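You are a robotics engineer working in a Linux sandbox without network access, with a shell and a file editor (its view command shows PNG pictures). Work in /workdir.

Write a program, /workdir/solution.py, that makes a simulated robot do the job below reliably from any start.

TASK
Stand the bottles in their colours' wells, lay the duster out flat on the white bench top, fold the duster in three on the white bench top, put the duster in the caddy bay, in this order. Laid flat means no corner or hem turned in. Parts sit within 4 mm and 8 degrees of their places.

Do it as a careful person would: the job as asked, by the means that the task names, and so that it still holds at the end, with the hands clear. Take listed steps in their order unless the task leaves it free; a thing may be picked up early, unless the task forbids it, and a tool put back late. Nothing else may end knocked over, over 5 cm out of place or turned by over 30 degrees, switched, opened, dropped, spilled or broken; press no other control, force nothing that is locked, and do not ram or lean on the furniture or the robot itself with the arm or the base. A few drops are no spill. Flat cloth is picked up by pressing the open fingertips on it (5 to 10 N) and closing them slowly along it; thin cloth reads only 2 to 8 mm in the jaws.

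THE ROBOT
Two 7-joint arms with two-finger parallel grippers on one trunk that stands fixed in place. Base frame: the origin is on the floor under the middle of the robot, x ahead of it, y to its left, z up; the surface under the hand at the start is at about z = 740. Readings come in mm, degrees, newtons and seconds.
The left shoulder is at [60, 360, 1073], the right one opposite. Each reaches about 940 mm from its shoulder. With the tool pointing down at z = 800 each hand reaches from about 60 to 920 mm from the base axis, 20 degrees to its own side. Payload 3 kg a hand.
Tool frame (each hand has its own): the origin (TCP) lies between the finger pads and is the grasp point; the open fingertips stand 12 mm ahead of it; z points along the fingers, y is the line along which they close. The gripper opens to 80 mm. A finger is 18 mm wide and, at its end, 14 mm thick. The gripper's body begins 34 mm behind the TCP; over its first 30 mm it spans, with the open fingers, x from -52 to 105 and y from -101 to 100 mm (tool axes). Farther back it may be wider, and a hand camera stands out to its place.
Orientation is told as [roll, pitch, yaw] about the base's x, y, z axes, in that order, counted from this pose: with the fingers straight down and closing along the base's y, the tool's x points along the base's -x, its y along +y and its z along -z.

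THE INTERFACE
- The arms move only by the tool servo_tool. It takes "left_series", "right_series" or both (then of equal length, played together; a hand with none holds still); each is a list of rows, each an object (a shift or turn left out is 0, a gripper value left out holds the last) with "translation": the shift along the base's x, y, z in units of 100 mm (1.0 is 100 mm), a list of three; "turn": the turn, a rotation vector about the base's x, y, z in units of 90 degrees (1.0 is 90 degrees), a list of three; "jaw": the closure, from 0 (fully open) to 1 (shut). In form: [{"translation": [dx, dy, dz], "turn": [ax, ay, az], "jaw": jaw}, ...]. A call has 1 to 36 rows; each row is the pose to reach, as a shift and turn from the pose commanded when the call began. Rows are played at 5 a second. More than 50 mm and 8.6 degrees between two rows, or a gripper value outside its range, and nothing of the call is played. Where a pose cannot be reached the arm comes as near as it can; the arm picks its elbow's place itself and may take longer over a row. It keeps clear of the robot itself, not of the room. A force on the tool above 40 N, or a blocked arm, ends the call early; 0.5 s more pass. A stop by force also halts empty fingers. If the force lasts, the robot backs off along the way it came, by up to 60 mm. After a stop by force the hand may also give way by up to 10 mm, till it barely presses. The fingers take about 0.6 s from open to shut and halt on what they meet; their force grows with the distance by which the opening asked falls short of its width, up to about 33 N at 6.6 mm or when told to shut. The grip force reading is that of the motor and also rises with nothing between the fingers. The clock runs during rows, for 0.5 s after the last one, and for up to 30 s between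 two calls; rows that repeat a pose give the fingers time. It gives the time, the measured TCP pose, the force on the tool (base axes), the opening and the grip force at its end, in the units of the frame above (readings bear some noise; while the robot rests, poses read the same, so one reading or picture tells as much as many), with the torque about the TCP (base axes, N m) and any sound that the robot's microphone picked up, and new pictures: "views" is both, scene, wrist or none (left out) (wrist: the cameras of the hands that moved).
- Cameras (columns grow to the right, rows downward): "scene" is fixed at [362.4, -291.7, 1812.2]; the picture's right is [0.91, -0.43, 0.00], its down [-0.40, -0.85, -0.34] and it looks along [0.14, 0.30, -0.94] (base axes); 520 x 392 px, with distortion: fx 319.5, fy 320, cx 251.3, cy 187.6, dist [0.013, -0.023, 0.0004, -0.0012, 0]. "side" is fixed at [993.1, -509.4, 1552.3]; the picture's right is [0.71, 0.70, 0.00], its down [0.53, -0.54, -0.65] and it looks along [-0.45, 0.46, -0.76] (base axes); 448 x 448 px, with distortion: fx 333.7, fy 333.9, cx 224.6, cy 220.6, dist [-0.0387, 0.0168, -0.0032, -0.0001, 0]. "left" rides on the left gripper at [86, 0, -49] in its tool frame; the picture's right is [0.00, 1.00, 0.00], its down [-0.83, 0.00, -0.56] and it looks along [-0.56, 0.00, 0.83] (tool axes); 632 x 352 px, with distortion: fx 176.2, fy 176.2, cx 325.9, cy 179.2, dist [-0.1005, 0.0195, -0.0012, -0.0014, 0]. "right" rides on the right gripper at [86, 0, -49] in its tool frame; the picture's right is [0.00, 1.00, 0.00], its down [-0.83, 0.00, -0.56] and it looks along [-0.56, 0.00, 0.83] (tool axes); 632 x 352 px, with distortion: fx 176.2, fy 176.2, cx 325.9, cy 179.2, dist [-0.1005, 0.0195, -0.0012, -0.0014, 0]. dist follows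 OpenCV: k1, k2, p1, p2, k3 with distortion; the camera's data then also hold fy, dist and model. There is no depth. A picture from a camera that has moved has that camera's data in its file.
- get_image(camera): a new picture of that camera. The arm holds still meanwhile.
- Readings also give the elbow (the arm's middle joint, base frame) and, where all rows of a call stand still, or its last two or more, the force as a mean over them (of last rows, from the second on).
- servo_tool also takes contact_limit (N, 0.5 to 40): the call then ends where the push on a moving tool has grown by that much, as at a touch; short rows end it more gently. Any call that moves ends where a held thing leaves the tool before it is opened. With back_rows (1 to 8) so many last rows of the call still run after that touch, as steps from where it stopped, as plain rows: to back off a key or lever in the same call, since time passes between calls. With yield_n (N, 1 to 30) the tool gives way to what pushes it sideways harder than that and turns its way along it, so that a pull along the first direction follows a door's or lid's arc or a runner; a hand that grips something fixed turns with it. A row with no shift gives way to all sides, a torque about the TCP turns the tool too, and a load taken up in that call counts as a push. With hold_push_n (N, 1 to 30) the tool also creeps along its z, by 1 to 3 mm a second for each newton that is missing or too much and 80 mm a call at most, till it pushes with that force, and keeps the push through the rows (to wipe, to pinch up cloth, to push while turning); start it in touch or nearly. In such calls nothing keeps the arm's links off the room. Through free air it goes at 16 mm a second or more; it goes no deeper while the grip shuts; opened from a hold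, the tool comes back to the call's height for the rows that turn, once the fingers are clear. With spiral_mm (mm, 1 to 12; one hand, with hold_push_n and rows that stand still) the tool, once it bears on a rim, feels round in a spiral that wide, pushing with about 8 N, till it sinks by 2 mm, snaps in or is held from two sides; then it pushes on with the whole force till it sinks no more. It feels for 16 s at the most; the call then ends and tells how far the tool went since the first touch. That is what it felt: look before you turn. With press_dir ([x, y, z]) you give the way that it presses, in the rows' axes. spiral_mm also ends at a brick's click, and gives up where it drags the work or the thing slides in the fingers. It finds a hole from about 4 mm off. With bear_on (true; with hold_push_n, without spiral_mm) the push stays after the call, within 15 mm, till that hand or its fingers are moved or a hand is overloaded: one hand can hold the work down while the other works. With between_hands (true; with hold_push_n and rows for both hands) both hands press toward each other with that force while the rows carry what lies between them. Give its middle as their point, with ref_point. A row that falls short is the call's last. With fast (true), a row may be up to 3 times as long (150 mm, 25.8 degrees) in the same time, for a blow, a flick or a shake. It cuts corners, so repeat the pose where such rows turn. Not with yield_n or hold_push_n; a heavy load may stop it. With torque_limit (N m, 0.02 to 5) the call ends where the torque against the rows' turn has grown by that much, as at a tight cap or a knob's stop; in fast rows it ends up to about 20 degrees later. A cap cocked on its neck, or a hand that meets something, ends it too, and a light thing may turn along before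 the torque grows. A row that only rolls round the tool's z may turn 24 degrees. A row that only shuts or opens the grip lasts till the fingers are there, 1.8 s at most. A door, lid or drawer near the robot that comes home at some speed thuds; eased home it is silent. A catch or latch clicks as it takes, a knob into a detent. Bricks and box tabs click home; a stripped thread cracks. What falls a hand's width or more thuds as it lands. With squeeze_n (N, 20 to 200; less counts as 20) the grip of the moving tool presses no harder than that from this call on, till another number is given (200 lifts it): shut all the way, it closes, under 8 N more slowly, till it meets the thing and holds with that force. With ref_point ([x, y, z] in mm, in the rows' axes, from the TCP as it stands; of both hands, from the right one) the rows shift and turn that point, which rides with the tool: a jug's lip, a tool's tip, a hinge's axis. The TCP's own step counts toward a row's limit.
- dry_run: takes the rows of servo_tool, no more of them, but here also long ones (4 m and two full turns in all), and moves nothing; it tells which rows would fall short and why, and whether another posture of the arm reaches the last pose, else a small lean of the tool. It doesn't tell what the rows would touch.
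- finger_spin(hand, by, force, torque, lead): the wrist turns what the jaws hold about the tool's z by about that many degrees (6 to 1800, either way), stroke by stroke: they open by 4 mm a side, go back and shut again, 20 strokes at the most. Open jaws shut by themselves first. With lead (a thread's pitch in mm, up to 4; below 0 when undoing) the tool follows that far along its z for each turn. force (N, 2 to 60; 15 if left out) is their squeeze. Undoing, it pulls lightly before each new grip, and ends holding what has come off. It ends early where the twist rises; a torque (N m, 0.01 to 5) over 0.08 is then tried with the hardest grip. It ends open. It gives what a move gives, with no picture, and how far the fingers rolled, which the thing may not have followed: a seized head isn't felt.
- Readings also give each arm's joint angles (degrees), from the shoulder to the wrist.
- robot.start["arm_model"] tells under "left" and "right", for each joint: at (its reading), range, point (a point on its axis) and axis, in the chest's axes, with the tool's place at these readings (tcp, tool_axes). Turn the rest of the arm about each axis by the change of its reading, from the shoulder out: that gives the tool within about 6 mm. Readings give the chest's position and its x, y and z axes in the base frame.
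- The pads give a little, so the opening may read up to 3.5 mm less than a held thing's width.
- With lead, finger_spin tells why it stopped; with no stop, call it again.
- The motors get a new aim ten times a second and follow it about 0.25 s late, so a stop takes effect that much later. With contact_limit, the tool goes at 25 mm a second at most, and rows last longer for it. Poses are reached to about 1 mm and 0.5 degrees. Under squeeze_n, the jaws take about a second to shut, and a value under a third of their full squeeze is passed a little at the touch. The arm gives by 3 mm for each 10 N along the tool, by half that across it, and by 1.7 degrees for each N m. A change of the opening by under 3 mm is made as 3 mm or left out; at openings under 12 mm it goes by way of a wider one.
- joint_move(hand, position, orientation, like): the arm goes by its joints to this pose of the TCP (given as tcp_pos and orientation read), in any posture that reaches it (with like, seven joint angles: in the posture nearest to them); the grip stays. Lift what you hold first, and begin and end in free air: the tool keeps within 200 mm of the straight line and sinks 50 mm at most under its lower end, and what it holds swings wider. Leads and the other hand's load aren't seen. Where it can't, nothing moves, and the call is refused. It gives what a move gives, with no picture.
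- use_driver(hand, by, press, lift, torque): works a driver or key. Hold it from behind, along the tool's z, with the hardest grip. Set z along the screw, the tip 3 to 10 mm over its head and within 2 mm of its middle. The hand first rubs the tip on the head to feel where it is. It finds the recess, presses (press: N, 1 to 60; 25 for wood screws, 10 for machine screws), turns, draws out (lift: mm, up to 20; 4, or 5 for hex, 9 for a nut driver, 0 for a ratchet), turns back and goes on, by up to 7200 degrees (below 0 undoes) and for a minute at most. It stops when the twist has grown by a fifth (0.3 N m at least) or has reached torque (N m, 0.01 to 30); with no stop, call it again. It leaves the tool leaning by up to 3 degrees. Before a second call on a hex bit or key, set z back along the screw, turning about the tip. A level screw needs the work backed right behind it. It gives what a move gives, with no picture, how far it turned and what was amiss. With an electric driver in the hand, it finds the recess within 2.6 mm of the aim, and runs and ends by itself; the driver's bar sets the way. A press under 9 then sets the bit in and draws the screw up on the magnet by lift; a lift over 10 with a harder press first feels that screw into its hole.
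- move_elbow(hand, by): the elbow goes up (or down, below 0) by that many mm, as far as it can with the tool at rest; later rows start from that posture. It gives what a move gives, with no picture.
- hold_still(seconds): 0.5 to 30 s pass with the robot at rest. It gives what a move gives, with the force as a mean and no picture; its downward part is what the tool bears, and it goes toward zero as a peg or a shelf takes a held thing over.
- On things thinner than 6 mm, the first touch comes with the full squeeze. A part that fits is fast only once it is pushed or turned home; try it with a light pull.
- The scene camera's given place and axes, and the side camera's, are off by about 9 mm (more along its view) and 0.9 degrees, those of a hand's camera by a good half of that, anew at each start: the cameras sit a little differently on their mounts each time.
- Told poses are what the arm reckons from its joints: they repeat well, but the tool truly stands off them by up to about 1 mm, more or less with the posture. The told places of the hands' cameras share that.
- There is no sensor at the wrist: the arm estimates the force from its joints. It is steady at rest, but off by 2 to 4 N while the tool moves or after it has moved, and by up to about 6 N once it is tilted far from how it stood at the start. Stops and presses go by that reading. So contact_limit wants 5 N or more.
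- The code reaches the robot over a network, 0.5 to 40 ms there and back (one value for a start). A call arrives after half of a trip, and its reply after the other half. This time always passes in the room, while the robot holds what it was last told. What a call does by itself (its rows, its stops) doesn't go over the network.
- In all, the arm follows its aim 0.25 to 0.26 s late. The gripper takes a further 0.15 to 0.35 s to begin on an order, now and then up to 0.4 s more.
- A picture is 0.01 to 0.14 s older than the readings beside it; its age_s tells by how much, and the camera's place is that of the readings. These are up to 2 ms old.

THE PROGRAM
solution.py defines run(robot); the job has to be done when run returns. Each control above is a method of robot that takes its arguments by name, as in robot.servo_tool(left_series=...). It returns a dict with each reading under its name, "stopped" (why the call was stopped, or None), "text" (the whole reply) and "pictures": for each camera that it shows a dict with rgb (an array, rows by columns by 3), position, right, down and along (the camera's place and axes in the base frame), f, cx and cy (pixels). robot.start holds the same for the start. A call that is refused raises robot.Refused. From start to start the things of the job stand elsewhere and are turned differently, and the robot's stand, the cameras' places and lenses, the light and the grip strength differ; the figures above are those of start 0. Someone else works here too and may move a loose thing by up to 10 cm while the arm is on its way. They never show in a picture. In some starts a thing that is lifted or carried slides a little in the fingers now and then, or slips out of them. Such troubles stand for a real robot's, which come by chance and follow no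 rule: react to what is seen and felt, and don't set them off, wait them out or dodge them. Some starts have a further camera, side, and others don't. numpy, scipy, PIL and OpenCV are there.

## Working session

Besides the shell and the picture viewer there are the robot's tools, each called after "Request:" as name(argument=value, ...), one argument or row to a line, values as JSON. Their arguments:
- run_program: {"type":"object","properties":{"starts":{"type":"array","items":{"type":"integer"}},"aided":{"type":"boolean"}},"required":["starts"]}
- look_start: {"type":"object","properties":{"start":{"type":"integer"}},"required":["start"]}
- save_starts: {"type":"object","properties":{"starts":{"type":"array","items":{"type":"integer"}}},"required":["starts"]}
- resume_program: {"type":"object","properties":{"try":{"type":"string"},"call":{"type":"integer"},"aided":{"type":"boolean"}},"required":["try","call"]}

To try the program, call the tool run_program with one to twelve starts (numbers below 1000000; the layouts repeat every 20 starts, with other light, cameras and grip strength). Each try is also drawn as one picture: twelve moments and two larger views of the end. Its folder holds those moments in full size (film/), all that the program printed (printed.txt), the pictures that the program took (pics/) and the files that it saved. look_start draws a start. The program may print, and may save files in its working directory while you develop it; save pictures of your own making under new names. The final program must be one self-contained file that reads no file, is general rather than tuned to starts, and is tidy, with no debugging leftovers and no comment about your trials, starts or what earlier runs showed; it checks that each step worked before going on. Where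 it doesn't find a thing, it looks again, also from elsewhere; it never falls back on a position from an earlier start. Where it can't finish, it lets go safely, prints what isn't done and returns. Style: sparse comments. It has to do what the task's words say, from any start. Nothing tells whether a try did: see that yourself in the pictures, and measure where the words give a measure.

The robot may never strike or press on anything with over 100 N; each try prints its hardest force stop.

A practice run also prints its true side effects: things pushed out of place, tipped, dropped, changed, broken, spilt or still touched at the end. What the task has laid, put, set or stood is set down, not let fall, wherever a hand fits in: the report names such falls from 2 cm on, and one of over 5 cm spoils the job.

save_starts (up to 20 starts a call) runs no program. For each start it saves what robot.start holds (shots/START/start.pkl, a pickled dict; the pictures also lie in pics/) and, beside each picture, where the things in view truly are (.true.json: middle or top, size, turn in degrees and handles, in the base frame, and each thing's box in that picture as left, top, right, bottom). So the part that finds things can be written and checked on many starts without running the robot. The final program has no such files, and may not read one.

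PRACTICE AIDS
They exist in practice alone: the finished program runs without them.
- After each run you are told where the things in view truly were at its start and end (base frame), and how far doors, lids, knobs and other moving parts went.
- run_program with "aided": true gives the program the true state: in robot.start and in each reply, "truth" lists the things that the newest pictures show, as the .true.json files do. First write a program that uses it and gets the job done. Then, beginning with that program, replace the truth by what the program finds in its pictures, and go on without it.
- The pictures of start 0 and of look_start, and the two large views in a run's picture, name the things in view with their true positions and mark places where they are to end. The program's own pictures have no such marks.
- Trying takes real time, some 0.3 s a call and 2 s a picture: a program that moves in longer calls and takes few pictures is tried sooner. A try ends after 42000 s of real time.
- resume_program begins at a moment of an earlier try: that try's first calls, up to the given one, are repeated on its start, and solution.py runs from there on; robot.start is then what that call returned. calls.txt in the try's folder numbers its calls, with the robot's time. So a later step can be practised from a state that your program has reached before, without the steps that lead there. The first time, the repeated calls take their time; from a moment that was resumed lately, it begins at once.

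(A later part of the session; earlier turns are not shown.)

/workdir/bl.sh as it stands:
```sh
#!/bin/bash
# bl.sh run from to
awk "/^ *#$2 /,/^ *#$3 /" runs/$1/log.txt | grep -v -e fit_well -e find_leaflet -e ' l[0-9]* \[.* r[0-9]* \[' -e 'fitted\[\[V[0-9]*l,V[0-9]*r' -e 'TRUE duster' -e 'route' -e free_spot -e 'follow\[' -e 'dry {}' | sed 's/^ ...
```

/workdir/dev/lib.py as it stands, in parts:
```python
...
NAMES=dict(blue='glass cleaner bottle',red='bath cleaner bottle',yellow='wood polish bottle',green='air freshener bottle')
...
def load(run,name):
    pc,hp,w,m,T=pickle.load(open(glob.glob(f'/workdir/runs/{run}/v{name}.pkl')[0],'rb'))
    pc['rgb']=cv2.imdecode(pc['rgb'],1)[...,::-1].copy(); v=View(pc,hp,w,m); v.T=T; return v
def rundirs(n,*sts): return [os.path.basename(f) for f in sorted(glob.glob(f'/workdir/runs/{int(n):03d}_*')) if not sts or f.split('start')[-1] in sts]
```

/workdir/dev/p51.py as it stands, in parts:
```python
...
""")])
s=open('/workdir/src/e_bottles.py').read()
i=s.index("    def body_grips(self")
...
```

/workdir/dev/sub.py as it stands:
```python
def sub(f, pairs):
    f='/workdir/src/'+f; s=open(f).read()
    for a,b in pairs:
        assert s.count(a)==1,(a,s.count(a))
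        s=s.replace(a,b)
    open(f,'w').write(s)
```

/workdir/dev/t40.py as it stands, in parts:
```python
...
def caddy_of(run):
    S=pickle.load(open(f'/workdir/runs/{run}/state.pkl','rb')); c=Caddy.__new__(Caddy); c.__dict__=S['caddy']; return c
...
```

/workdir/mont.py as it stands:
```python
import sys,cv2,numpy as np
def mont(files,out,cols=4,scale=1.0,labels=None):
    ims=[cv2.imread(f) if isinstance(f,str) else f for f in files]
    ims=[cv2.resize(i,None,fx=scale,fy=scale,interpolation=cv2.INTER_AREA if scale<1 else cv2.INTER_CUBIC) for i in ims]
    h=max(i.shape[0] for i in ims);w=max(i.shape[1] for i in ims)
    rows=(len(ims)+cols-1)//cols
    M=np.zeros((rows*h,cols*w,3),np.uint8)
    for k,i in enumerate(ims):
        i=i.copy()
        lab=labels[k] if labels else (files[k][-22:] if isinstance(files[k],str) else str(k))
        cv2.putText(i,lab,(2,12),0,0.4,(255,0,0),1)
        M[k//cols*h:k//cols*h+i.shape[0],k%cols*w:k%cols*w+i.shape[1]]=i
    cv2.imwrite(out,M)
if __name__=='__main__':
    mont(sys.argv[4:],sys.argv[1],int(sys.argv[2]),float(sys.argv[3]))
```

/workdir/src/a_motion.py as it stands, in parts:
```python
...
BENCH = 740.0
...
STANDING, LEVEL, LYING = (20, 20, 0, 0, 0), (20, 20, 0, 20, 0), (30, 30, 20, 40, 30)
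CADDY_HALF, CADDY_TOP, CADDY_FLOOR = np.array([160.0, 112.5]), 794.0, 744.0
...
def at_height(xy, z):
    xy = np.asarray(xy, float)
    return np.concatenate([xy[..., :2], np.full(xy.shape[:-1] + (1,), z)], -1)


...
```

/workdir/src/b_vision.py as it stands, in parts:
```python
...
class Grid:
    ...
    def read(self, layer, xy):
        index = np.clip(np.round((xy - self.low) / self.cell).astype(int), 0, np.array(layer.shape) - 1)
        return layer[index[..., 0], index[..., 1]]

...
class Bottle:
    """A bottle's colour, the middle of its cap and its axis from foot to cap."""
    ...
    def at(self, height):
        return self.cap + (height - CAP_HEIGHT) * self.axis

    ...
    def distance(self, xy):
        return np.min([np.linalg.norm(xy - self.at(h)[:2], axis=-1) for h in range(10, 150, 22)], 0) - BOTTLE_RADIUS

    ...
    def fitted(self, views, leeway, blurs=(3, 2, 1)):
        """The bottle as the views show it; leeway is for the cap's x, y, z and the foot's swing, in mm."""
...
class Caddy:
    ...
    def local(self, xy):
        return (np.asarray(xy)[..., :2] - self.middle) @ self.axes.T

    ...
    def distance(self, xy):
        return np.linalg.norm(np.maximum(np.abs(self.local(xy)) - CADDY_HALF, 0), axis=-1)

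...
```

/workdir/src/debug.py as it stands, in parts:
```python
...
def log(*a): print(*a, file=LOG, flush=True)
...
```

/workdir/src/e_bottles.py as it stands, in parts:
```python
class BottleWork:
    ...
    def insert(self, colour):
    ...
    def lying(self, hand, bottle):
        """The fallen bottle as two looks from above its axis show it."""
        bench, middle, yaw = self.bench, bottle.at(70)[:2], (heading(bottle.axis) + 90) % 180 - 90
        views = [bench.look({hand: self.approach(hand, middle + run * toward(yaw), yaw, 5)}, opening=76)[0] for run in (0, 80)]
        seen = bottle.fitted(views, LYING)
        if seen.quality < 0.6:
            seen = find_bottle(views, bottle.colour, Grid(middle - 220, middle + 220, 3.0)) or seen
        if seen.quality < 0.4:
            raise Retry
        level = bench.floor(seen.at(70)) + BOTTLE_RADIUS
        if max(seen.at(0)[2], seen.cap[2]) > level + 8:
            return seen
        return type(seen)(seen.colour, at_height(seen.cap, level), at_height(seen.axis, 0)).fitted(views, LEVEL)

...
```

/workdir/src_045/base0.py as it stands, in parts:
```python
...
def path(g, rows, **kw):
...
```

```bash
cd /workdir; cat dev/lib.py; cat dev/sub.py; cat dev/t40.py | head -40
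```

```text
import sys,glob,json,pickle,time,os
sys.path.insert(0,'/workdir')
exec(''.join(open(f).read() for f in sorted(glob.glob('/workdir/src/[a-z]_*.py'))))
from mont import mont
np.set_printoptions(precision=2,suppress=True,linewidth=190)
_s=pickle.load(open('/workdir/shots/3/start.pkl','rb'))
def _mount():
    ts=[];Ms=[]
    for i in range(20):
        s=pickle.load(open(f'/workdir/shots/{i}/start.pkl','rb'))
        for h in HANDS:
            r,p,y=s[h+'_orientation']; R=tool_axes(np.r_[0,0,0,y,p,r]); pc=s['pictures'][h]
            ts.append((pc['position']-np.array(s[h+'_tcp_pos']))@R); Ms.append(np.array([pc[k] for k in('right','down','along')])@R)
    return np.mean(ts,0),np.mean(Ms,0)
MT,MA=_mount()
def loadpic(f):
    j=json.load(open(f[:-4]+'.json')); j['rgb']=cv2.imread(f)[...,::-1].copy(); j['position']=np.array(j['position']); return j
def hand_pose(pc):
    A=np.array([pc[k] for k in('right','down','along')]); R=A.T@MA
    return np.r_[pc['position']-R@MT, Rotation.from_matrix(R@np.diag([-1.,1,-1])).as_euler('ZYX',degrees=True)]
def files(run,h): return sorted(glob.glob(f'/workdir/runs/{run}/pics/*_{h}.png'))
def view(f,m=np.zeros(6),opening=80):
    pc=loadpic(f); return View(pc,hand_pose(pc),opening,m)
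def views(run,h):
    V=[view(f) for f in files(run,h)]; pads=find_pads(V[:4])
    m=least_squares(lambda m:mount_error(V[0],pads,m),np.zeros(6)).x
    return [view(f,m) for f in files(run,h)],pads,m
NAMES=dict(blue='glass cleaner bottle',red='bath cleaner bottle',yellow='wood polish bottle',green='air freshener bottle')
def truth(st):
    T={}
    for f in glob.glob(f'/workdir/shots/{st%20}/pics/*.true.json'): T.update({t['name']:t for t in json.load(open(f))['things']})
    for f in glob.glob(f'/workdir/runs/019_start{st%20+20}/truth2.pkl'): T={**pickle.load(open(f,'rb')),**T}
    return T
def load(run,name):
    pc,hp,w,m,T=pickle.load(open(glob.glob(f'/workdir/runs/{run}/v{name}.pkl')[0],'rb'))
    pc['rgb']=cv2.imdecode(pc['rgb'],1)[...,::-1].copy(); v=View(pc,hp,w,m); v.T=T; return v
def rundirs(n,*sts): return [os.path.basename(f) for f in sorted(glob.glob(f'/workdir/runs/{int(n):03d}_*')) if not sts or f.split('start')[-1] in sts]
def sub(f, pairs):
    f='/workdir/src/'+f; s=open(f).read()
    for a,b in pairs:
        assert s.count(a)==1,(a,s.count(a))
        s=s.replace(a,b)
    open(f,'w').write(s)
from lib import *
import re
def surveys(run):
    L=open(f'/workdir/runs/{run}/log.txt').read()
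    return [[x[1:].zfill(4) for x in m.split(',')] for m in re.findall(r'find_leaflet\[\[(V\d[^\]]*)\]',L)]
def caddy_of(run):
    S=pickle.load(open(f'/workdir/runs/{run}/state.pkl','rb')); c=Caddy.__new__(Caddy); c.__dict__=S['caddy']; return c
if __name__=='__main__':
  for run in rundirs(46):
    c=caddy_of(run)
    for names in [[f'00{k}{h}' for k in (2,3,4,5) for h in 'lr']]+surveys(run)[:1]:
        V=[load(run,n) for n in names]; T=V[-1].T; out=[]
        S=pickle.load(open(f'/workdir/runs/{run}/state.pkl','rb'))
        V=[View(v.picture,v.hand_pose,80,S['mounts']['left' if n[-1]=='l' else 'right']) for v,n in zip(V,names)]
        for col in HUES:
            b=Bottle(col,at_height(c.well(col),CADDY_FLOOR+CAP_HEIGHT))
            s=NAMES[col] in T and np.linalg.norm(np.array(T[NAMES[col]]['centre'][:2])-c.well(col))<10
            q0=b.fitted(V,(3,3,0,0,0)).quality
            ch,ag=match(V,[v.colour(col) for v in V],lambda v,x:[(rim_points(b.cap[:2]+x[:2]),1)]+b.changed(x).solids(v)[1:],(3,3,0,0,0),(2,1))
            qa=sum(sorted(ag)[-3:])/3
            L=[cv2.fillConvexPoly(v.colour(col),v.project(rim_points(b.cap[:2],36)).astype(np.int32),np.nan) for v in V]
            ch2,ag=match(V,L,lambda v,x:b.changed(x).solids(v)[1:],(3,3,0,0,0),(2,1))
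            out.append(f'{col[0]}{int(s)} {q0:.2f} {qa:.2f}({np.linalg.norm(ch):.0f}) {sum(sorted(ag)[-3:])/3:.2f}({np.linalg.norm(ch2):.0f})')
        print(run[-2:],' | '.join(out))
```

```bash
cd /workdir/dev; cat > t50.py <<'E'
from lib import *
import re
for run in rundirs(46)+rundirs(47):
    L=open(f'/workdir/runs/{run}/log.txt').read(); last=None
    from t40 import caddy_of
    c=caddy_of(run)
    for a,b,col,cap,ax in re.findall(r'fitted\[\[V(\d+[lr]),V(\d+[lr])\],\[30,30,20,40,30\]\] -> <(\w+) \[([^\]]*)\] ax\[([^\]]*)\]',L):
        cap=np.array(cap.split(),float); ax=np.array(ax.split(),float)/57.3
        if last is not None and np.linalg.norm(cap-last)<15: continue
        last=cap
        V=[load(run,x.zfill(4)) for x in (a,b)]; t=V[1].T[NAMES[col]]
        z=np.sqrt(max(0,1-ax@ax))
        s=max((Bottle(col,cap,(*ax,k*z)).fitted(V,LYING) for k in (1,-1)),key=lambda b:b.quality)
        lev=(CADDY_FLOOR if c.distance(s.at(70))==0 else BENCH)+23
        l=Bottle(col,at_height(s.cap,lev),at_height(s.axis,0)).fitted(V,LEVEL)
        print(run[:3],run[-2:],a,col[0],'true',c.local(t['centre']).round(),t['centre'][2],t['tilt'],'| free z %.0f %.0f q%.2f e%.0f'%(s.at(0)[2],s.cap[2],s.quality,np.linalg.norm(s.at(78)-t['centre'])),'| level q%.2f e%.0f'%(l.quality,np.linalg.norm(l.at(78)-t['centre'])))
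E
python t50.py
```

```text
046 61 118r g true [-24. 196.] 763.0 90 | free z 766 759 q0.86 e2 | level q0.86 e2
046 61 139r g true [ 15. 240.] 764.0 90 | free z 772 756 q0.91 e3 | level q0.82 e3
046 61 190l b true [258. 500.] 763.0 90 | free z 772 760 q0.89 e4 | level q0.83 e4
046 61 208l b true [245. 511.] 764.0 90 | free z 772 758 q0.89 e4 | level q0.83 e4
046 61 221l b true [124. 630.] 764.0 90 | free z 766 759 q0.86 e2 | level q0.85 e1
046 61 286r y true [100.  43.] 767.0 90 | free z 778 765 q0.83 e3 | level q0.73 e2
046 61 453r y true [ 69. 246.] 763.0 90 | free z 773 758 q0.86 e2 | level q0.79 e2
046 61 503r g true [245.  21.] 764.0 90 | free z 772 757 q0.90 e2 | level q0.84 e3
046 62 147r r true [125.  44.] 783.0 78 | free z 772 791 q0.77 e2 | level q0.58 e17
046 62 195r r true [ 92. 178.] 789.0 73 | free z 771 801 q0.81 e2 | level q0.52 e27
046 63 123r y true [126. 150.] 764.0 90 | free z 770 757 q0.88 e3 | level q0.81 e3
046 63 159r y true [127. 178.] 764.0 90 | free z 770 756 q0.87 e3 | level q0.80 e3
046 63 171r y true [ 92. 300.] 764.0 90 | free z 771 760 q0.84 e1 | level q0.79 e2
046 63 223r y true [-2. 10.] 767.0 90 | free z 769 766 q0.81 e1 | level q0.81 e1
046 63 291r y true [ 89. 297.] 764.0 90 | free z 773 759 q0.85 e2 | level q0.79 e3
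046 63 355r r true [159. 304.] 764.0 90 | free z 764 760 q0.85 e3 | level q0.85 e2
046 63 369r r true [ 88. 328.] 764.0 90 | free z 770 755 q0.85 e3 | level q0.83 e3
046 63 420r r true [29. 24.] 767.0 90 | free z 776 766 q0.82 e3 | level q0.76 e3
046 63 436r r true [ 92. 298.] 763.0 90 | free z 772 758 q0.86 e2 | level q0.81 e2
046 64 175r r true [28. 31.] 767.0 90 | free z 776 766 q0.84 e3 | level q0.77 e2
046 64 199r r true [ 85. 239.] 763.0 90 | free z 772 757 q0.87 e1 | level q0.81 e2
046 64 249l b true [-78. 510.] 765.0 91 | free z 768 759 q0.88 e3 | level q0.86 e3
046 64 261l b true [ 16. 636.] 764.0 90 | free z 771 761 q0.88 e2 | level q0.83 e3
046 65 190r g true [-97.  36.] 767.0 90 | free z 771 766 q0.82 e2 | level q0.80 e2
046 65 207r g true [-29. 240.] 764.0 90 | free z 770 756 q0.91 e3 | level q0.82 e2
046 65 220r g true [ 34. 309.] 764.0 90 | free z 770 760 q0.89 e2 | level q0.84 e2
046 65 233r g true [-28. 250.] 763.0 90 | free z 770 756 q0.91 e2 | level q0.81 e1
046 65 286r b true [ 72. 122.] 818.0 30 | free z 753 866 q0.86 e3 | level q0.06 e58
046 65 298r b true [-21. 221.] 763.0 90 | free z 771 760 q0.88 e2 | level q0.83 e3
046 65 348r g true [125.  43.] 783.0 78 | free z 772 792 q0.82 e3 | level q0.60 e17
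046 65 429r g true [107.  48.] 783.0 78 | free z 773 791 q0.81 e3 | level q0.60 e17
046 65 478r g true [-21. 248.] 787.0 75 | free z 776 797 q0.82 e2 | level q0.47 e25
046 65 502r g true [-23. 268.] 787.0 75 | free z 776 797 q0.83 e2 | level q0.45 e24
046 65 526r g true [-23. 296.] 787.0 75 | free z 777 796 q0.82 e2 | level q0.45 e25
046 65 550r g true [-24. 317.] 787.0 75 | free z 777 796 q0.83 e2 | level q0.44 e25
046 65 574r g true [-25. 336.] 787.0 75 | free z 776 797 q0.81 e2 | level q0.45 e25
046 66 109r y true [ -6. 180.] 764.0 90 | free z 763 763 q0.83 e2 | level q0.83 e2
046 66 125r y true [ 77. 256.] 764.0 90 | free z 773 757 q0.82 e1 | level q0.78 e2
046 66 176r y true [21. 56.] 767.0 90 | free z 768 765 q0.79 e1 | level q0.80 e1
046 66 213r y true [ 82. 247.] 764.0 90 | free z 773 760 q0.85 e2 | level q0.78 e3
046 66 276r g true [268. 289.] 764.0 90 | free z 772 756 q0.86 e2 | level q0.83 e2
046 67 170r y true [-31. 248.] 764.0 90 | free z 765 760 q0.83 e2 | level q0.82 e2
046 67 182r y true [ 30. 252.] 764.0 90 | free z 771 761 q0.84 e2 | level q0.79 e3
046 67 237r g true [-117.   64.] 789.0 73 | free z 768 804 q0.82 e2 | level q0.58 e23
046 67 249r g true [  7. 348.] 764.0 90 | free z 512 583 q0.00 e277 | level q-0.00 e189
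046 67 260l g true [  7. 348.] 764.0 90 | free z 771 755 q0.91 e4 | level q0.84 e3
046 67 272l g true [123. 512.] 764.0 90 | free z 767 757 q0.87 e3 | level q0.86 e2
046 69 105r y true [ 36. 144.] 764.0 90 | free z 771 756 q0.88 e3 | level q0.80 e3
046 69 117r y true [ 74. 287.] 764.0 90 | free z 772 757 q0.84 e1 | level q0.77 e2
046 97 132r g true [198. 125.] 763.0 90 | free z 769 756 q0.87 e2 | level q0.84 e2
046 99 96r y true [199. 209.] 764.0 90 | free z 772 759 q0.86 e2 | level q0.80 e3
047 60 122r b true [-96.  47.] 786.0 75 | free z 768 803 q0.68 e3 | level q0.49 e19
047 60 165r b true [-63.  51.] 787.0 74 | free z 769 802 q0.68 e2 | level q0.49 e20
047 60 208r b true [-36.  55.] 787.0 74 | free z 768 803 q0.69 e2 | level q0.49 e20
047 60 294r b true [-15.  58.] 787.0 74 | free z 768 803 q0.70 e3 | level q0.50 e20
047 60 316r b true [-42.  41.] 767.0 90 | free z 776 763 q0.67 e1 | level q0.65 e1
047 60 424r b true [-15.  58.] 767.0 90 | free z 775 763 q0.67 e1 | level q0.66 e2
047 61 129r r true [26. 32.] 767.0 90 | free z 772 762 q0.80 e1 | level q0.79 e1
047 61 150r r true [ 10. 283.] 764.0 90 | free z 771 755 q0.87 e3 | level q0.79 e3
047 61 329l r true [154. 307.] 764.0 90 | free z 765 758 q0.81 e4 | level q0.82 e2
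047 61 350l r true [130. 474.] 764.0 90 | free z 766 757 q0.82 e3 | level q0.82 e1
047 61 365l r true [103. 538.] 764.0 90 | free z 766 758 q0.82 e3 | level q0.82 e1
047 62 110r g true [35. 18.] 767.0 90 | free z 775 760 q0.88 e2 | level q0.79 e2
047 62 141r g true [-33. 290.] 764.0 90 | free z 768 754 q0.89 e4 | level q0.82 e2
047 62 245r y true [104.  38.] 767.0 90 | free z 778 760 q0.81 e2 | level q0.70 e4
047 62 262r y true [-16. 292.] 763.0 90 | free z 770 755 q0.85 e3 | level q0.78 e3
047 62 314r y true [-45. 244.] 764.0 90 | free z 770 756 q0.83 e3 | level q0.75 e3
047 62 341r y true [-18. 293.] 763.0 90 | free z 771 756 q0.85 e3 | level q0.78 e3
047 63 122r b true [-86.  37.] 767.0 90 | free z 775 763 q0.68 e1 | level q0.65 e1
047 64 175r y true [156. 266.] 764.0 90 | free z 773 757 q0.82 e1 | level q0.73 e2
047 64 188r y true [  1. 228.] 764.0 90 | free z 774 757 q0.83 e2 | level q0.74 e2
047 65 131r b true [-24.  31.] 767.0 90 | free z 775 765 q0.70 e2 | level q0.68 e2
047 65 152r b true [ 99. 255.] 763.0 90 | free z 764 760 q0.82 e3 | level q0.83 e3
047 65 227r g true [-51. 274.] 764.0 90 | free z 764 759 q0.85 e4 | level q0.85 e3
047 65 250r g true [104. 255.] 764.0 90 | free z 766 758 q0.85 e4 | level q0.85 e3
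047 65 275r g true [ 79. 255.] 764.0 90 | free z 765 759 q0.85 e4 | level q0.85 e3
047 65 326r b true [58. 24.] 767.0 90 | free z 780 761 q0.81 e3 | level q0.69 e4
047 65 339r b true [-13. 209.] 764.0 90 | free z 771 755 q0.89 e3 | level q0.79 e3
047 65 365r b true [-24. 226.] 763.0 90 | free z 771 754 q0.89 e3 | level q0.79 e3
047 66 109r y true [90.  1.] 782.0 78 | free z 779 783 q0.74 e2 | level q0.57 e15
047 66 136r y true [ 60. 256.] 764.0 90 | free z 774 757 q0.83 e2 | level q0.73 e3
047 67 104r g true [-91. 212.] 764.0 90 | free z 766 757 q0.85 e3 | level q0.85 e2
047 67 175r b true [43. 13.] 767.0 90 | free z 782 761 q0.78 e3 | level q0.65 e3
047 67 222r b true [ 27. 254.] 763.0 90 | free z 772 755 q0.89 e3 | level q0.80 e3
047 67 344r g true [204. 197.] 763.0 90 | free z 771 754 q0.89 e2 | level q0.80 e2
047 67 352r g true [187. 187.] 764.0 90 | free z 771 753 q0.89 e4 | level q0.80 e3
047 67 379r g true [ 28. 257.] 764.0 90 | free z 771 755 q0.89 e4 | level q0.81 e3
047 67 446r g true [54. 16.] 767.0 90 | free z 775 759 q0.87 e3 | level q0.80 e3
047 67 473r g true [ 28. 251.] 764.0 90 | free z 771 755 q0.89 e3 | level q0.81 e3
047 67 562r g true [ 19. 273.] 764.0 90 | free z 763 760 q0.85 e3 | level q0.85 e2
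047 67 576r g true [ -1. 283.] 764.0 90 | free z 772 756 q0.89 e3 | level q0.81 e3
047 68 158r y true [115.  44.] 782.0 78 | free z 781 782 q0.73 e1 | level q0.57 e15
047 68 181r y true [105.  42.] 767.0 90 | free z 778 761 q0.82 e2 | level q0.71 e2
047 68 199r y true [-48. 222.] 763.0 90 | free z 773 757 q0.84 e2 | level q0.75 e2
047 68 245r y true [-33. 190.] 764.0 90 | free z 773 757 q0.83 e2 | level q0.74 e2
047 68 258r y true [-50. 221.] 764.0 90 | free z 775 757 q0.83 e2 | level q0.73 e2
047 69 147r y true [168. 230.] 763.0 90 | free z 773 756 q0.83 e2 | level q0.74 e2
047 69 161r y true [121. 259.] 764.0 90 | free z 766 758 q0.79 e3 | level q0.79 e2
047 69 179r y true [176. 243.] 763.0 90 | free z 781 686 q0.60 e50 | level q0.18 e32
047 69 179r y true [176. 243.] 763.0 90 | free z 705 830 q0.37 e54 | level q0.11 e89
047 69 179r y true [176. 243.] 763.0 90 | free z 703 824 q0.27 e38 | level q0.20 e41
047 69 179r y true [176. 243.] 763.0 90 | free z 765 759 q0.81 e2 | level q0.81 e2
047 69 194r y true [118. 259.] 763.0 90 | free z 766 758 q0.79 e2 | level q0.79 e1
047 69 287r g true [46. 60.] 789.0 73 | free z 766 805 q0.83 e1 | level q0.59 e22
047 69 301r g true [ 92. 281.] 764.0 90 | free z 771 756 q0.88 e3 | level q0.80 e3
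047 69 378r r true [222. 382.] 764.0 90 | free z 771 755 q0.86 e3 | level q0.78 e3
047 69 385r r true [202. 375.] 764.0 90 | free z 771 755 q0.85 e4 | level q0.77 e3
047 69 400r r true [ 75. 330.] 763.0 90 | free z 772 756 q0.84 e2 | level q0.76 e3
047 97 146r g true [-112.  152.] 852.0 15 | free z 763 784 q0.28 e83 | level q0.30 e94
047 97 146r g true [-112.  152.] 852.0 15 | free z 704 820 q0.28 e82 | level q0.06 e91
047 97 146r g true [-112.  152.] 852.0 15 | free z 778 903 q0.68 e3 | level q0.20 e103
047 97 146r g true [-112.  152.] 852.0 15 | free z 761 780 q0.19 e80 | level q0.17 e90
047 97 146r g true [-112.  152.] 852.0 15 | free z 722 802 q0.19 e93 | level q0.14 e100
047 97 146r g true [-112.  152.] 852.0 15 | free z 774 779 q0.22 e75 | level q0.17 e90
047 97 146r g true [-112.  152.] 852.0 15 | free z 726 795 q0.24 e98 | level q0.03 e102
047 97 190r y true [ 17. 226.] 787.0 74 | free z 785 786 q0.71 e2 | level q0.48 e24
047 99 100r b true [-67.  28.] 767.0 90 | free z 774 765 q0.68 e2 | level q0.66 e2
047 99 115r b true [  2. 285.] 764.0 90 | free z 774 757 q0.88 e2 | level q0.80 e3
047 99 213r b true [  8. 298.] 764.0 90 | free z 774 757 q0.88 e2 | level q0.79 e3
047 99 226r b true [ -4. 291.] 763.0 90 | free z 774 757 q0.88 e2 | level q0.79 e3
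```

```bash
cd /workdir; python - <<'E'
import sys; sys.path.insert(0,'dev')
from sub import sub
sub('e_bottles.py',[("if max(seen.at(0)[2], seen.cap[2]) > level + 8:","if seen.at(70)[2] > level + 9:")])
E
./bl.sh 047_start97 108 192 | cut -c1-150 | head -130
```

```text
pick[right,<green [661.9 0.1 871 ] ax[0 0] q=0.00>,0,0]
#109 r15 [662.3 0.1 928.3][0 0 0] F[2 0 -1] w=64.5 q3=34 
TRUE air freshener bottle [661, 0, 818] 0 
fitted[[V109r],[20,20,0,0,0],[1]] -> <green [660.1 0 871 ] ax[0 0] q=0.85>
fitted[[V109r],[20,20,0,0,0]] -> <green [660.1 0.1 871 ] ax[0 0] q=0.85>
#110 r1 [659.2 0.1 913.1][0 0 0] F[2 0 0] w=64.5 q3=34 
#111 r10 [660.5 0.6 871.9][0 0 0] F[0 1 1] w=64.5 q3=32 
fitted[[V111r],[20,20,0,0,0]] -> <green [660.6 0 871 ] ax[0 0] q=0.89>
#112 r1 [660.6 0.5 872.1][0 0 0] F[0 2 1] w=26.6 q3=32 
pick -> True
insert[green]
carry[right,green,[408 -184],0]
#113 r13 [541 -87.7 886.8][0 0 0] F[1 0 0] w=0.0 q3=39 stopped in row 7 (right hand): the held thing left the tool
TRUE air freshener bottle [607, -43, 818] 1 
!! Retry in shift:985 call 113
let_go[]
#114 r1 [540.8 -87.4 886.7][0 0 0] F[0 -1 0] w=53.7 q3=39 
#115 r4 [540.1 -87.8 937.9][0 0 0] F[1 1 0] w=53.7 q3=43 
survey[]
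#116 r12 [430.3 -439.7 1080 ][0 0 0] F[1 0 0] w=53.7 q3=15 
TRUE air freshener bottle [606, -41, 818] 0 
follow -> True
find_bottle[[V118l..],green] -> <green [605 -41.6 871 ] ax[0 0] q=0.89>
advance[<green [605 -41.6 871 ] ax[0 0] q=0.89>]
#122 l7 [429.9 459.8 1079.4][0 0 0] F[1 0 1] w=80.1 q3=-2 
pick[right,<green [605 -41.6 871 ] ax[0 0] q=0.89>,0,0]
#124 r11 [604.4 -41.1 927.6][0 0 0] F[1 -3 2] w=63.8 q3=35 
fitted[[V124r],[20,20,0,0,0],[1]] -> <green [604.7 -41.2 871 ] ax[0 0] q=0.85>
fitted[[V124r],[20,20,0,0,0]] -> <green [604.7 -41.2 871 ] ax[0 0] q=0.85>
#125 r1 [604.8 -41.3 915.2][0 0 0] F[-1 -1 1] w=63.8 q3=34 
#126 r10 [605.1 -41.2 870.4][0 0 0] F[-1 -1 1] w=63.8 q3=31 
fitted[[V126r],[20,20,0,0,0]] -> <green [605 -41.1 871 ] ax[0 0] q=0.89>
#127 r1 [605.1 -41.3 870.4][0 0 0] F[0 -1 1] w=28.6 q3=31 
pick -> True
insert[green]
carry[right,green,[408 -180],0]
#128 r10 [407.7 -180 887.2][0 0 0] F[0 -1 -4] w=26.4 q3=40 
TRUE air freshener bottle [408, -180, 832] 0 
in_hand[right,green]
fitted[[V128r],[4,4,10,10,10],[5,3,2,1]] -> <green [406.9 -180.5 885.1] ax[-1 0.4] q=0.91>
fitted[[V128r],[3,3,8,0,0]] -> <green [408.7 -180.1 883.2] ax[0 0] q=0.90>
in_hand -> <green [408.7 -180.1 883.2] ax[0 0] q=0.90>
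carry -> <green [408.7 -180.1 883.2] ax[0 0] q=0.90>
carry[right,green,[408.5 -337.7],0]
#129 r9 [407.8 -337.9 942.7][0 0 0] F[1 0 -2] w=26.4 q3=22 
TRUE air freshener bottle [408, -337, 887] 0 
in_hand[right,green]
fitted[[V129r],[4,4,10,10,10],[5,3,2,1]] -> <green [408.3 -337.7 939.6] ax[0.1 0.2] q=0.90>
fitted[[V129r],[3,3,8,0,0]] -> <green [408.2 -337.6 939.7] ax[0 0] q=0.90>
in_hand -> <green [408.2 -337.6 939.7] ax[0 0] q=0.90>
carry -> <green [408.2 -337.6 939.7] ax[0 0] q=0.90>
#130 r5 [409.3 -424 934.8][0 0 0] F[0 0 -1] w=26.4 q3=16 
#131 r26 [408.9 -424.1 894.4][0 0 0] F[1 0 -3] w=26.0 q3=16 stopped in row 15 (right hand):  changed by as much as was asked
#132 r4 [408.1 -423.4 942 ][0 0 0] F[2 1 -4] w=26.0 q3=15 
carry[right,green,[408.3 -338.6],0]
#133 r5 [407.9 -338.7 943.6][0 0 -1] F[-1 -4 0] w=22.7 q3=23 
TRUE glass cleaner bottle [640, -410, 822] 0 
TRUE bath cleaner bottle [564, -399, 822] 0 
TRUE wood polish bottle [488, -387, 822] 0 
TRUE air freshener bottle [410, -354, 870] 15 
TRUE caddy [536, -320, 767] 0 
in_hand[right,green]
fitted[[V133r],[4,4,10,10,10],[5,3,2,1]] -> <green [409.5 -340.7 918.9] ax[0.6 13.3] q=0.75>
in_hand -> <green [409.5 -340.7 918.9] ax[0.6 13.3] q=0.75>
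carry -> <green [409.5 -340.7 918.9] ax[0.6 13.3] q=0.75>
follow -> False
carry[right,green,[408.3 -338.6],0]
#134 r3 [408.6 -338.8 943.3][0 0 0] F[-1 -4 2] w=22.7 q3=22 
TRUE bath cleaner bottle [564, -398, 822] 0 
TRUE wood polish bottle [488, -386, 822] 0 
TRUE air freshener bottle [411, -353, 870] 15 
TRUE caddy [537, -320, 767] 0 
in_hand[right,green]
fitted[[V134r],[4,4,10,10,10],[5,3,2,1]] -> <green [409.8 -340.6 919 ] ax[0.4 13 ] q=0.75>
in_hand -> <green [409.8 -340.6 919 ] ax[0.4 13 ] q=0.75>
carry -> <green [409.8 -340.6 919 ] ax[0.4 13 ] q=0.75>
follow -> False
carry[right,green,[408 -180],0]
#135 r7 [407.8 -180.1 941.8][0 0 1] F[0 -3 -2] w=14.3 q3=38 
TRUE glass cleaner bottle [604, -348, 822] 0 
TRUE bath cleaner bottle [541, -303, 822] 0 
TRUE wood polish bottle [478, -259, 822] 0 
TRUE air freshener bottle [411, -197, 861] 14 
TRUE caddy [551, -221, 767] 0 
!! Retry in shift:985 call 135
let_go[]
#136 r36 [408.4 -180.8 934.3][0 0 1] F[1 -2 -1] w=14.3 q3=38 stopped in row 6 (right hand):  changed by as much as was asked
#137 r1 [408 -179.7 933 ][0 0 1] F[1 0 1] w=54.3 q3=38 
#138 r4 [407.8 -180.5 978.3][0 0 1] F[0 0 1] w=54.3 q3=35 
survey[]
#139 r8 [430.4 -440.5 1079.7][0 0 0] F[1 0 -2] w=54.3 q3=8 
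TRUE air freshener bottle [411, -198, 852] 15 
TRUE caddy leaflet [850, -166, 873] 0 
follow -> True
find_bottle[[V141l..],green] -> <green [415.5 -138.2 810.4] ax[6.3 56.9] q=0.49>
advance[<green [415.5 -138.2 810.4] ax[6.3 56.9] q=0.49>]
stand_up[<green [415.5 -138.2 810.4] ax[6.3 56.9] q=0.49>]
#145 l7 [429.9 459.2 1079.5][0 0 0] F[3 0 1] w=80.1 q3=2 
#146 r15 [408.9 -199.4 928.6][84 5 0] F[1 -1 1] w=75.9 q3=30 
#147 r5 [417.2 -118 927.8][84 5 0] F[1 0 0] w=75.9 q3=36 
fitted[[V146r..],[30,30,20,40,30]] -> <green [413.7 -117.2 775.5] ax[4.8 55.9] q=0.27>
fitted[[V146r..],[20,20,0,0,0],[2,1]] -> <green [388.7 -218.1 871 ] ax[0 0] q=0.15>
fitted[[V146r..],[20,20,0,0,0],[2,1]] -> <green [414.2 -173 871 ] ax[0 0] q=0.18>
fitted[[V146r..],[30,30,20,40,30]] -> <green [386 -224.6 837.4] ax[-15.7 -5.9] q=0.23>
fitted[[V146r..],[30,30,20,40,30]] -> <green [409.4 -186.1 901.4] ax[-1.1 1.7] q=0.48>
fitted[[V146r..],[30,30,20,40,30]] -> <green [395.1 -244.6 776.8] ax[-11.7 -56.1] q=0.20>
fitted[[V146r..],[30,30,20,40,30]] -> <green [392.7 -205.4 798.8] ax[-29.1 40.6] q=0.16>
fitted[[V146r..],[30,30,20,40,30]] -> <green [397.8 -244.7 782.4] ax[-5.3 -56 ] q=0.20>
fitted[[V146r..],[30,30,20,40,30]] -> <green [417.3 -207.3 790.8] ax[37.8 35.2] q=0.22>
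find_bottle[[V146r..],green,<<run_path>.Grid object at 0x7f8f9ba0485] -> <green [409.4 -186.1 901.4] ax[-1.1 1.7] q=0.48>
advance[<green [409.4 -186.1 901.4] ax[-1.1 1.7] q=0.48>]
pick[right,<green [409.4 -186.1 901.4] ax[-1.1 1.7] q=0.48>,0,0]
#149 r15 [409.4 -186.4 928.7][0 0 0] F[1 2 -2] w=64.0 q3=40 
fitted[[V149r],[20,20,0,0,0],[1]] -> <green [410.2 -190.9 901.4] ax[-1.1 1.7] q=0.63>
fitted[[V149r],[20,20,0,0,0]] -> <green [425.1 -193.8 875 ] ax[0 0] q=0.45>
fitted[[V149r],[30,30,20,40,30]] -> <green [410.4 -185.2 900.7] ax[1.1 14.5] q=0.66>
#150 r1 [410.5 -185.2 943.6][0 0 0] F[0 -1 -1] w=64.0 q3=38 
#151 r10 [410.5 -185.3 900.3][0 0 0] F[0 0 -1] w=64.0 q3=41 
fitted[[V151r],[20,20,0,0,0]] -> <green [430 -194.5 875 ] ax[0 0] q=0.38>
fitted[[V151r],[30,30,20,40,30]] -> <green [410.7 -185.4 901.3] ax[0.8 14 ] q=0.61>
#152 r1 [410.1 -185.3 900.4][0 0 0] F[0 -2 -1] w=26.6 q3=41 
pick -> True
insert[green]
carry[right,green,[462.3 -145.1],0]
#153 r7 [463 -145.4 943.4][0 0 0] F[0 -1 -3] w=26.6 q3=42 
TRUE glass cleaner bottle [592, -330, 822] 0 
TRUE bath cleaner bottle [532, -280, 822] 0 
TRUE wood polish bottle [474, -230, 822] 0 
TRUE air freshener bottle [465, -144, 887] 3 
TRUE caddy [551, -199, 767] 0 
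```

```bash
cd /workdir; ./bl.sh 047_start97 186 232 | grep -v -e '^fitted' -e in_hand -e '^carry ->' -e '^can_swing\[' | cut -c1-150 | uniq -c | head -70; python - <<'E'
import pickle;S=pickle.load(open('/workdir/runs/047_start97/state.pkl','rb'));print(S['edge'],S['leaflet'],S['caddy']['middle'])
E
```

```text
      1 follow -> True
      1 find_bottle[[V185l..],yellow] -> <yellow [561 -76.8 801.3] ax[23.7 50.4] q=0.84>
      1 advance[<yellow [561 -76.8 801.3] ax[23.7 50.4] q=0.84>]
      1 stand_up[<yellow [561 -76.8 801.3] ax[23.7 50.4] q=0.84>]
      1 #189 l7 [429.7 459.5 1079.8][0 0 0] F[2 0 -1] w=80.1 q3=11 
      1 #190 r13 [536.4 -130.3 928.5][65 5 0] F[0 0 -2] w=75.5 q3=58 
      1 #191 r5 [569.3 -58.3 927.5][65 5 0] F[0 -1 -1] w=75.5 q3=51 
      1 can_swing -> False
      1 make_room[right,<yellow [561.6 -75.5 790.3] ax[23.6 52 ] q=0.71>]
      1 #193 dry {'right hand would fall short': 'row 2, 3, 4, 5, 6, 7 (row 2: the arm is stretched; short by 150.0 mm and 17.0 degrees; another posture of th
      1 can_swing -> False
      1 #194 dry {'right hand would fall short': 'row 2, 3, 4, 5, 6, 7, 8, 9 (row 2: the arm would meet the other arm; short by 184.0 mm and 15.0 degrees; ano
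      1 can_swing -> False
      1 #195 dry {'right hand would fall short': 'row 2, 3, 4, 5, 6, 7, 8, 12 (row 2: the arm is stretched; short by 178.0 mm and 12.0 degrees; another postur
      1 can_swing -> False
      1 #196 dry {'right hand would fall short': 'row 2, 3, 4, 5, 6, 7, 8 (row 2: the arm would meet the other arm; short by 187.0 mm and 24.0 degrees; anothe
      1 can_swing -> False
      1 #197 dry {'right hand would fall short': 'row 2, 3, 4, 5, 6, 7, 12, 13 (row 2: the arm is stretched; short by 142.0 mm and 26.0 degrees; no clear post
      1 can_swing -> False
      1 #198 dry {'right hand would fall short': 'row 2, 3, 4, 5, 6, 7, 8, 9, 10, 11, 12, 13, 14 (row 2: the arm is stretched; short by 41.0 mm and 12.0 degre
      1 can_swing -> False
      1 #199 dry {'right hand would fall short': 'row 10, 11, 12, 13, 14, 15 (row 10: the arm would meet the other arm; short by 32.0 mm and 20.0 degrees; no 
      1 can_swing -> False
      1 #200 dry {'right hand would fall short': 'row 8, 9, 10, 11, 12, 13, 14 (row 8: joint 7 at its end (1 is at the shoulder); short by 8.0 mm and 3.0 degr
      1 can_swing -> False
      1 #201 dry {'right hand would fall short': 'row 9, 10, 11, 12, 13, 14, 15 (row 9: joint 7 at its end (1 is at the shoulder); short by 34.0 mm and 20.0 d
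      1 can_swing -> False
      1 #203 dry {'right hand would fall short': 'row 2, 3, 4, 5, 6, 7 (row 2: the arm is stretched; short by 150.0 mm and 17.0 degrees; another posture of th
      1 can_swing -> False
      1 #204 dry {'right hand would fall short': 'row 2, 3, 4, 5, 6, 7, 8, 9 (row 2: the arm would meet the other arm; short by 184.0 mm and 15.0 degrees; ano
      1 can_swing -> False
      1 #205 dry {'right hand would fall short': 'row 2, 3, 4, 5, 6, 7, 8, 12 (row 2: the arm is stretched; short by 178.0 mm and 12.0 degrees; another postur
      1 can_swing -> False
      1 #206 dry {'right hand would fall short': 'row 2, 3, 4, 5, 6, 7, 8 (row 2: the arm would meet the other arm; short by 187.0 mm and 24.0 degrees; anothe
      1 can_swing -> False
      1 #207 dry {'right hand would fall short': 'row 2, 3, 4, 5, 6, 7, 12, 13 (row 2: the arm is stretched; short by 142.0 mm and 26.0 degrees; no clear post
      1 can_swing -> False
      1 #208 dry {'right hand would fall short': 'row 2, 3, 4, 5, 6, 7, 8, 9, 10, 11, 12, 13, 14 (row 2: the arm is stretched; short by 41.0 mm and 12.0 degre
      1 can_swing -> False
      1 #209 dry {'right hand would fall short': 'row 10, 11, 12, 13, 14, 15 (row 10: the arm would meet the other arm; short by 32.0 mm and 20.0 degrees; no 
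      1 can_swing -> False
      1 #210 dry {'right hand would fall short': 'row 8, 9, 10, 11, 12, 13, 14 (row 8: joint 7 at its end (1 is at the shoulder); short by 8.0 mm and 3.0 degr
      1 can_swing -> False
      1 #211 dry {'right hand would fall short': 'row 9, 10, 11, 12, 13, 14, 15 (row 9: joint 7 at its end (1 is at the shoulder); short by 34.0 mm and 20.0 d
      1 can_swing -> False
      1 roll[right,<yellow [561.6 -75.5 790.3] ax[23.6 52 ] q=0.71>]
      1 clear_away[<green [415 -180.8 875 ] ax[0 0] q=0.00>,<yellow [561.6 -75.5 790.3] ax[23.6 52 ] q=0.71>]
      1 relay[<green [415 -180.8 875 ] ax[0 0] q=0.00>,[680 40]]
      1 #213 r13 [430.3 -440.5 1080.8][0 0 1] F[0 1 0] w=75.5 q3=31 
      1 pick[right,<green [415 -180.8 875 ] ax[0 0] q=0.00>,0,0]
      1 #215 r10 [414.8 -180.2 927.9][0 0 0] F[0 0 -1] w=63.6 q3=69 
      1 #216 r1 [413.3 -182.2 918.1][0 0 0] F[1 1 -1] w=63.6 q3=70 
      1 #217 r10 [414.6 -182.1 874.5][0 0 0] F[1 -1 0] w=63.6 q3=85 
      1 #218 r1 [414.8 -182 874.7][0 0 0] F[1 -1 0] w=28.8 q3=85 
      1 pick -> True
      1 carry[right,green,[680 40],0]
      1 #219 r18 [680.3 39.3 942.4][0 0 0] F[0 0 -3] w=26.4 q3=129 
      1 TRUE wood polish bottle [540, -125, 787] 74 
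      1 TRUE air freshener bottle [680, 40, 886] 0 
      1 TRUE caddy [551, -200, 767] 0 
      1 set_down[right,<green [681.9 39.8 936.9] ax[0 0] q=0.88>]
      1 #220 r3 [679.8 39.9 884 ][0 0 0] F[0 -1 -3] w=26.4 q3=131 
      1 #221 r12 [680.2 39.7 874.1][0 0 0] F[0 -1 -3] w=26.4 q3=131 stopped in row 10 (right hand):  changed by as much as was asked
      1 #222 r1 [680.2 39.8 874.2][0 0 0] F[0 -1 -1] w=54.3 q3=131 
      1 #223 r4 [680.7 39.2 937.8][0 0 0] F[0 0 -1] w=54.3 q3=128 
      1 advance[<yellow [561.6 -75.5 790.3] ax[23.6 52 ] q=0.71>]
      1 stand_up[<yellow [561.6 -75.5 790.3] ax[23.6 52 ] q=0.71>]
      1 #224 r16 [430.6 -439.2 1080.8][0 0 0] F[0 0 -1] w=54.3 q3=36 
      1 #225 
      1 #226 r13 [536.7 -130.4 927.6][65 5 0] F[0 -2 -2] w=76.3 q3=8 
316.0 [[ 723.39256784 -374.32132998]
 [ 914.5143051  -401.18173847]
 [ 972.96700751   14.7308504 ]
 [ 781.84527024   41.59125889]] [ 523.88585101 -349.84437103]
```

```bash
cd /workdir; ./bl.sh 047_start63 120 142 | grep -v -e in_hand -e '^carry ->' -e '^can_swing\[' | cut -c1-150 | uniq -c | head -50
```

```text
      1 follow -> True
      1 find_bottle[[V117l..],blue] -> <blue [295.2 -331.6 772.9] ax[-46 34.2] q=0.76>
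      1 advance[<blue [295.2 -331.6 772.9] ax[-46 34.2] q=0.76>]
      1 stand_up[<blue [295.2 -331.6 772.9] ax[-46 34.2] q=0.76>]
      1 #121 l7 [431.2 459.5 1079.5][0 0 0] F[1 -2 -1] w=79.9 q3=-6 
      1 #122 r11 [344.3 -367.2 928 ][-37 5 0] F[0 -1 -1] w=76.0 q3=-24 
      1 #123 r5 [408.5 -416.5 927.9][-36 5 0] F[-1 -2 0] w=76.0 q3=-31 
      1 fitted[[V122r..],[30,30,20,40,30]] -> <blue [299.3 -328.4 762.3] ax[-43.5 36.8] q=0.67>
      1 can_swing -> False
      1 make_room[right,<blue [299.3 -328.4 762.3] ax[-43.5 36.8] q=0.67>]
      1 clear_away[<green [308.3 -469.5 875 ] ax[0 0] q=0.00>,<blue [299.3 -328.4 762.3] ax[-43.5 36.8] q=0.67>]
      1 relay[<green [308.3 -469.5 875 ] ax[0 0] q=0.00>,[556 148]]
      1 pick[right,<green [308.3 -469.5 875 ] ax[0 0] q=0.00>,0,0]
      1 #127 r8 [307.8 -470 927.8][0 0 0] F[-1 -2 0] w=63.9 q3=-54 
      1 fitted[[V127r],[20,20,0,0,0]] -> <green [308.5 -473.5 875 ] ax[0 0] q=0.74>
      1 #128 r1 [308.4 -472.2 918.2][0 0 0] F[-1 0 1] w=63.9 q3=-57 
      1 #129 r10 [309.4 -473.6 899.3][0 0 0] F[-1 -1 0] w=63.9 q3=-63 {'right hand out of reach, approached as far as the arm can': "row 5 (row 5: the arm wou
      1 !! Retry in pick:951 call 129
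      1 let_go[]
      1 #130 r1 [309.4 -473.5 899.3][0 0 0] F[-1 -1 0] w=80.1 q3=-63 
      1 #131 r4 [308 -473.5 944 ][0 0 0] F[-1 -1 -2] w=80.1 q3=-54 
      1 survey[]
      1 #132 r6 [430.8 -439.8 1079.8][0 0 0] F[-1 -1 -1] w=80.1 q3=-45 
      1 #133 
      1 follow -> True
      1 find_bottle[[V135l..],blue] -> <blue [295.8 -330.4 773.6] ax[-45.4 34.9] q=0.76>
      1 advance[<blue [295.8 -330.4 773.6] ax[-45.4 34.9] q=0.76>]
      1 stand_up[<blue [295.8 -330.4 773.6] ax[-45.4 34.9] q=0.76>]
      1 #139 l7 [429.8 460.4 1078.8][0 0 0] F[1 0 -2] w=79.9 q3=-3 
      1 #140 r11 [343.8 -367.3 928.6][-38 5 0] F[-1 -1 0] w=76.0 q3=4 
      1 #141 r5 [408.5 -417 927.9][-38 5 0] F[-2 -1 0] w=76.0 q3=0 
      1 fitted[[V140r..],[30,30,20,40,30]] -> <blue [299.2 -328.2 762.9] ax[-43.6 36.9] q=0.67>
      1 fitted[[V140r..],[20,20,0,20,0]] -> <blue [298.6 -327.6 767 ] ax[-43.7 37.1] q=0.67>
      1 can_swing -> False
      1 make_room[right,<blue [298.6 -327.6 767 ] ax[-43.7 37.1] q=0.67>]
```

```bash
cd /workdir; for r in runs/04[3-7]_*; do grep -h -o 'pick\[\(left\|right\),<[a-z]* .*>,[-0-9]*,[-0-9]*\]$' $r/log.txt | sed 's/pick\[\([a-z]*\),<\([a-z]*\) .*>,/\1 /' | grep -v ',0\]$' | sed "s|^|${r:5} |"; done | sort | uniq -c | head -50; grep -l 'out of reach' runs/04[3-7]_*/log.txt | wc -l; grep -h 'out of reach' runs/04[3-5]_*/log.txt | sed 's/  */ /g' | cut -c1-70 | head -30
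```

```text
      2 044_start71 right 0,8]
      1 045_start76 left 0,-12]
      1 046_start65 left 0,-12]
18
 #195 t=401.4 r17 [391. 223.6 972.8][90. 20. -0.] F[1. 2. 2.] w=79.5 q
 #92 t=200.0 r17 [383.7 207.6 999.8][90. 20. 0.] F[-1. 1. 2.] w=79.7 q
 #61 t=129.3 l1 [843.2 174.7 920.9][ 0. 0. -0.] F[1. 1. 0.] w=63.6 q3=
 #89 t=198.1 r17 [383.5 214.3 989.9][90. 20. -0.] F[0. 1. 0.] w=79.9 q
 #153 t=283.5 r18 [315.2 223.9 984.1][90. 20. 0.] F[-1. -1. 0.] w=79.6
 #179 t=347.1 l5 [335.1 214. 792.9][-90. 0. -0.] F[-0. 1. -1.] w=29.8 
 #115 t=226.4 r17 [393.1 214.9 989.5][90. 20. -0.] F[-0. -0. -1.] w=79
 #151 t=323.6 l6 [499.6 -26.8 808.3][8. 0. 0.] F[-2. -1. -0.] w=29.5 q
 #280 t=668.4 r7 [ 746.5 -375.4 989.7][ 0. 28. 0.] F[-1. 0. 0.] w=80.0
 #295 t=710.9 r7 [ 746.9 -377.6 989. ][ 0. 28. -0.] F[-1. -1. 0.] w=79
 #302 t=729.3 r7 [ 746.5 -377.1 990.5][ 0. 27. -0.] F[-1. -1. 0.] w=79
#303 t=730.6 r9 [ 744. -377.1 1010.1][ 0. 27. -0.] F[-1. -0. -1.] w=79
 #172 t=425.1 l12 [463.6 103.9 810.8][-90. -0. 42.] F[-1. 0. -2.] w=49
 #100 t=235.5 r5 [ 336.9 -639.5 911.5][-60. -58. 0.] F[ 0. -2. 2.] w=5
 #112 t=236.4 r15 [ 337.1 -639.3 911.7][-60. -58. 0.] F[ 0. -1. 2.] w=
 #113 t=237.2 r11 [ 337.1 -639.3 911.7][-60. -58. 0.] F[ 0. -1. 2.] w=
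 #121 t=239.1 r4 [ 337.1 -639.3 911.7][-60. -58. 0.] F[ 0. -1. 2.] w=7
 #122 t=239.8 l4 [ 430.4 459.9 1079.8][-0. 0. 0.] F[0. 1. 1.] w=80.0 q
 #123 t=241.1 l15 [ 427.7 455.6 1079.9][-0. 1. -0.] F[-0. 0. 1.] w=80.
 #124 t=241.8 l16 [ 430.8 434.7 1079.7][-0. 3. 0.] F[-1. 2. 0.] w=80.0
 #125 t=242.6 l15 [ 440.6 412.8 1079.8][-0. 2. 0.] F[-1. -0. -0.] w=80
 #126 t=243.4 l16 [ 455.1 406.8 1079.7][-0. 4. -0.] F[-2. 1. -2.] w=80
 #127 t=258.1 l4 [ 455. 406.9 1079.8][-0. 3. -0.] F[-2. 1. -2.] w=80.0
 #128 t=258.8 l15 [ 446.8 406.4 1080. ][-0. 4. -0.] F[-0. 1. -1.] w=80
 #129 t=259.5 l16 [ 445. 389.4 1079.9][0. 5. 0.] F[-1. 2. -1.] w=80.0 
 #130 t=260.3 l15 [ 450. 371.3 1079.6][0. 5. 0.] F[-1. 0. 0.] w=80.0 q
 #131 t=261.1 l16 [ 460.3 368. 1080.6][ 0. 6. -0.] F[0. 0. 0.] w=80.0 
 #132 t=276.2 l4 [ 460.3 368.1 1080.2][ 0. 6. -0.] F[-0. 1. -1.] w=80.
 #133 t=276.9 l15 [ 460. 370.7 1080.1][0. 6. 0.] F[ 0. 1. -2.] w=80.0 
 #134 t=277.7 l16 [ 465.1 356.3 1079.7][0. 8. 0.] F[-1. 1. 2.] w=80.0 
```

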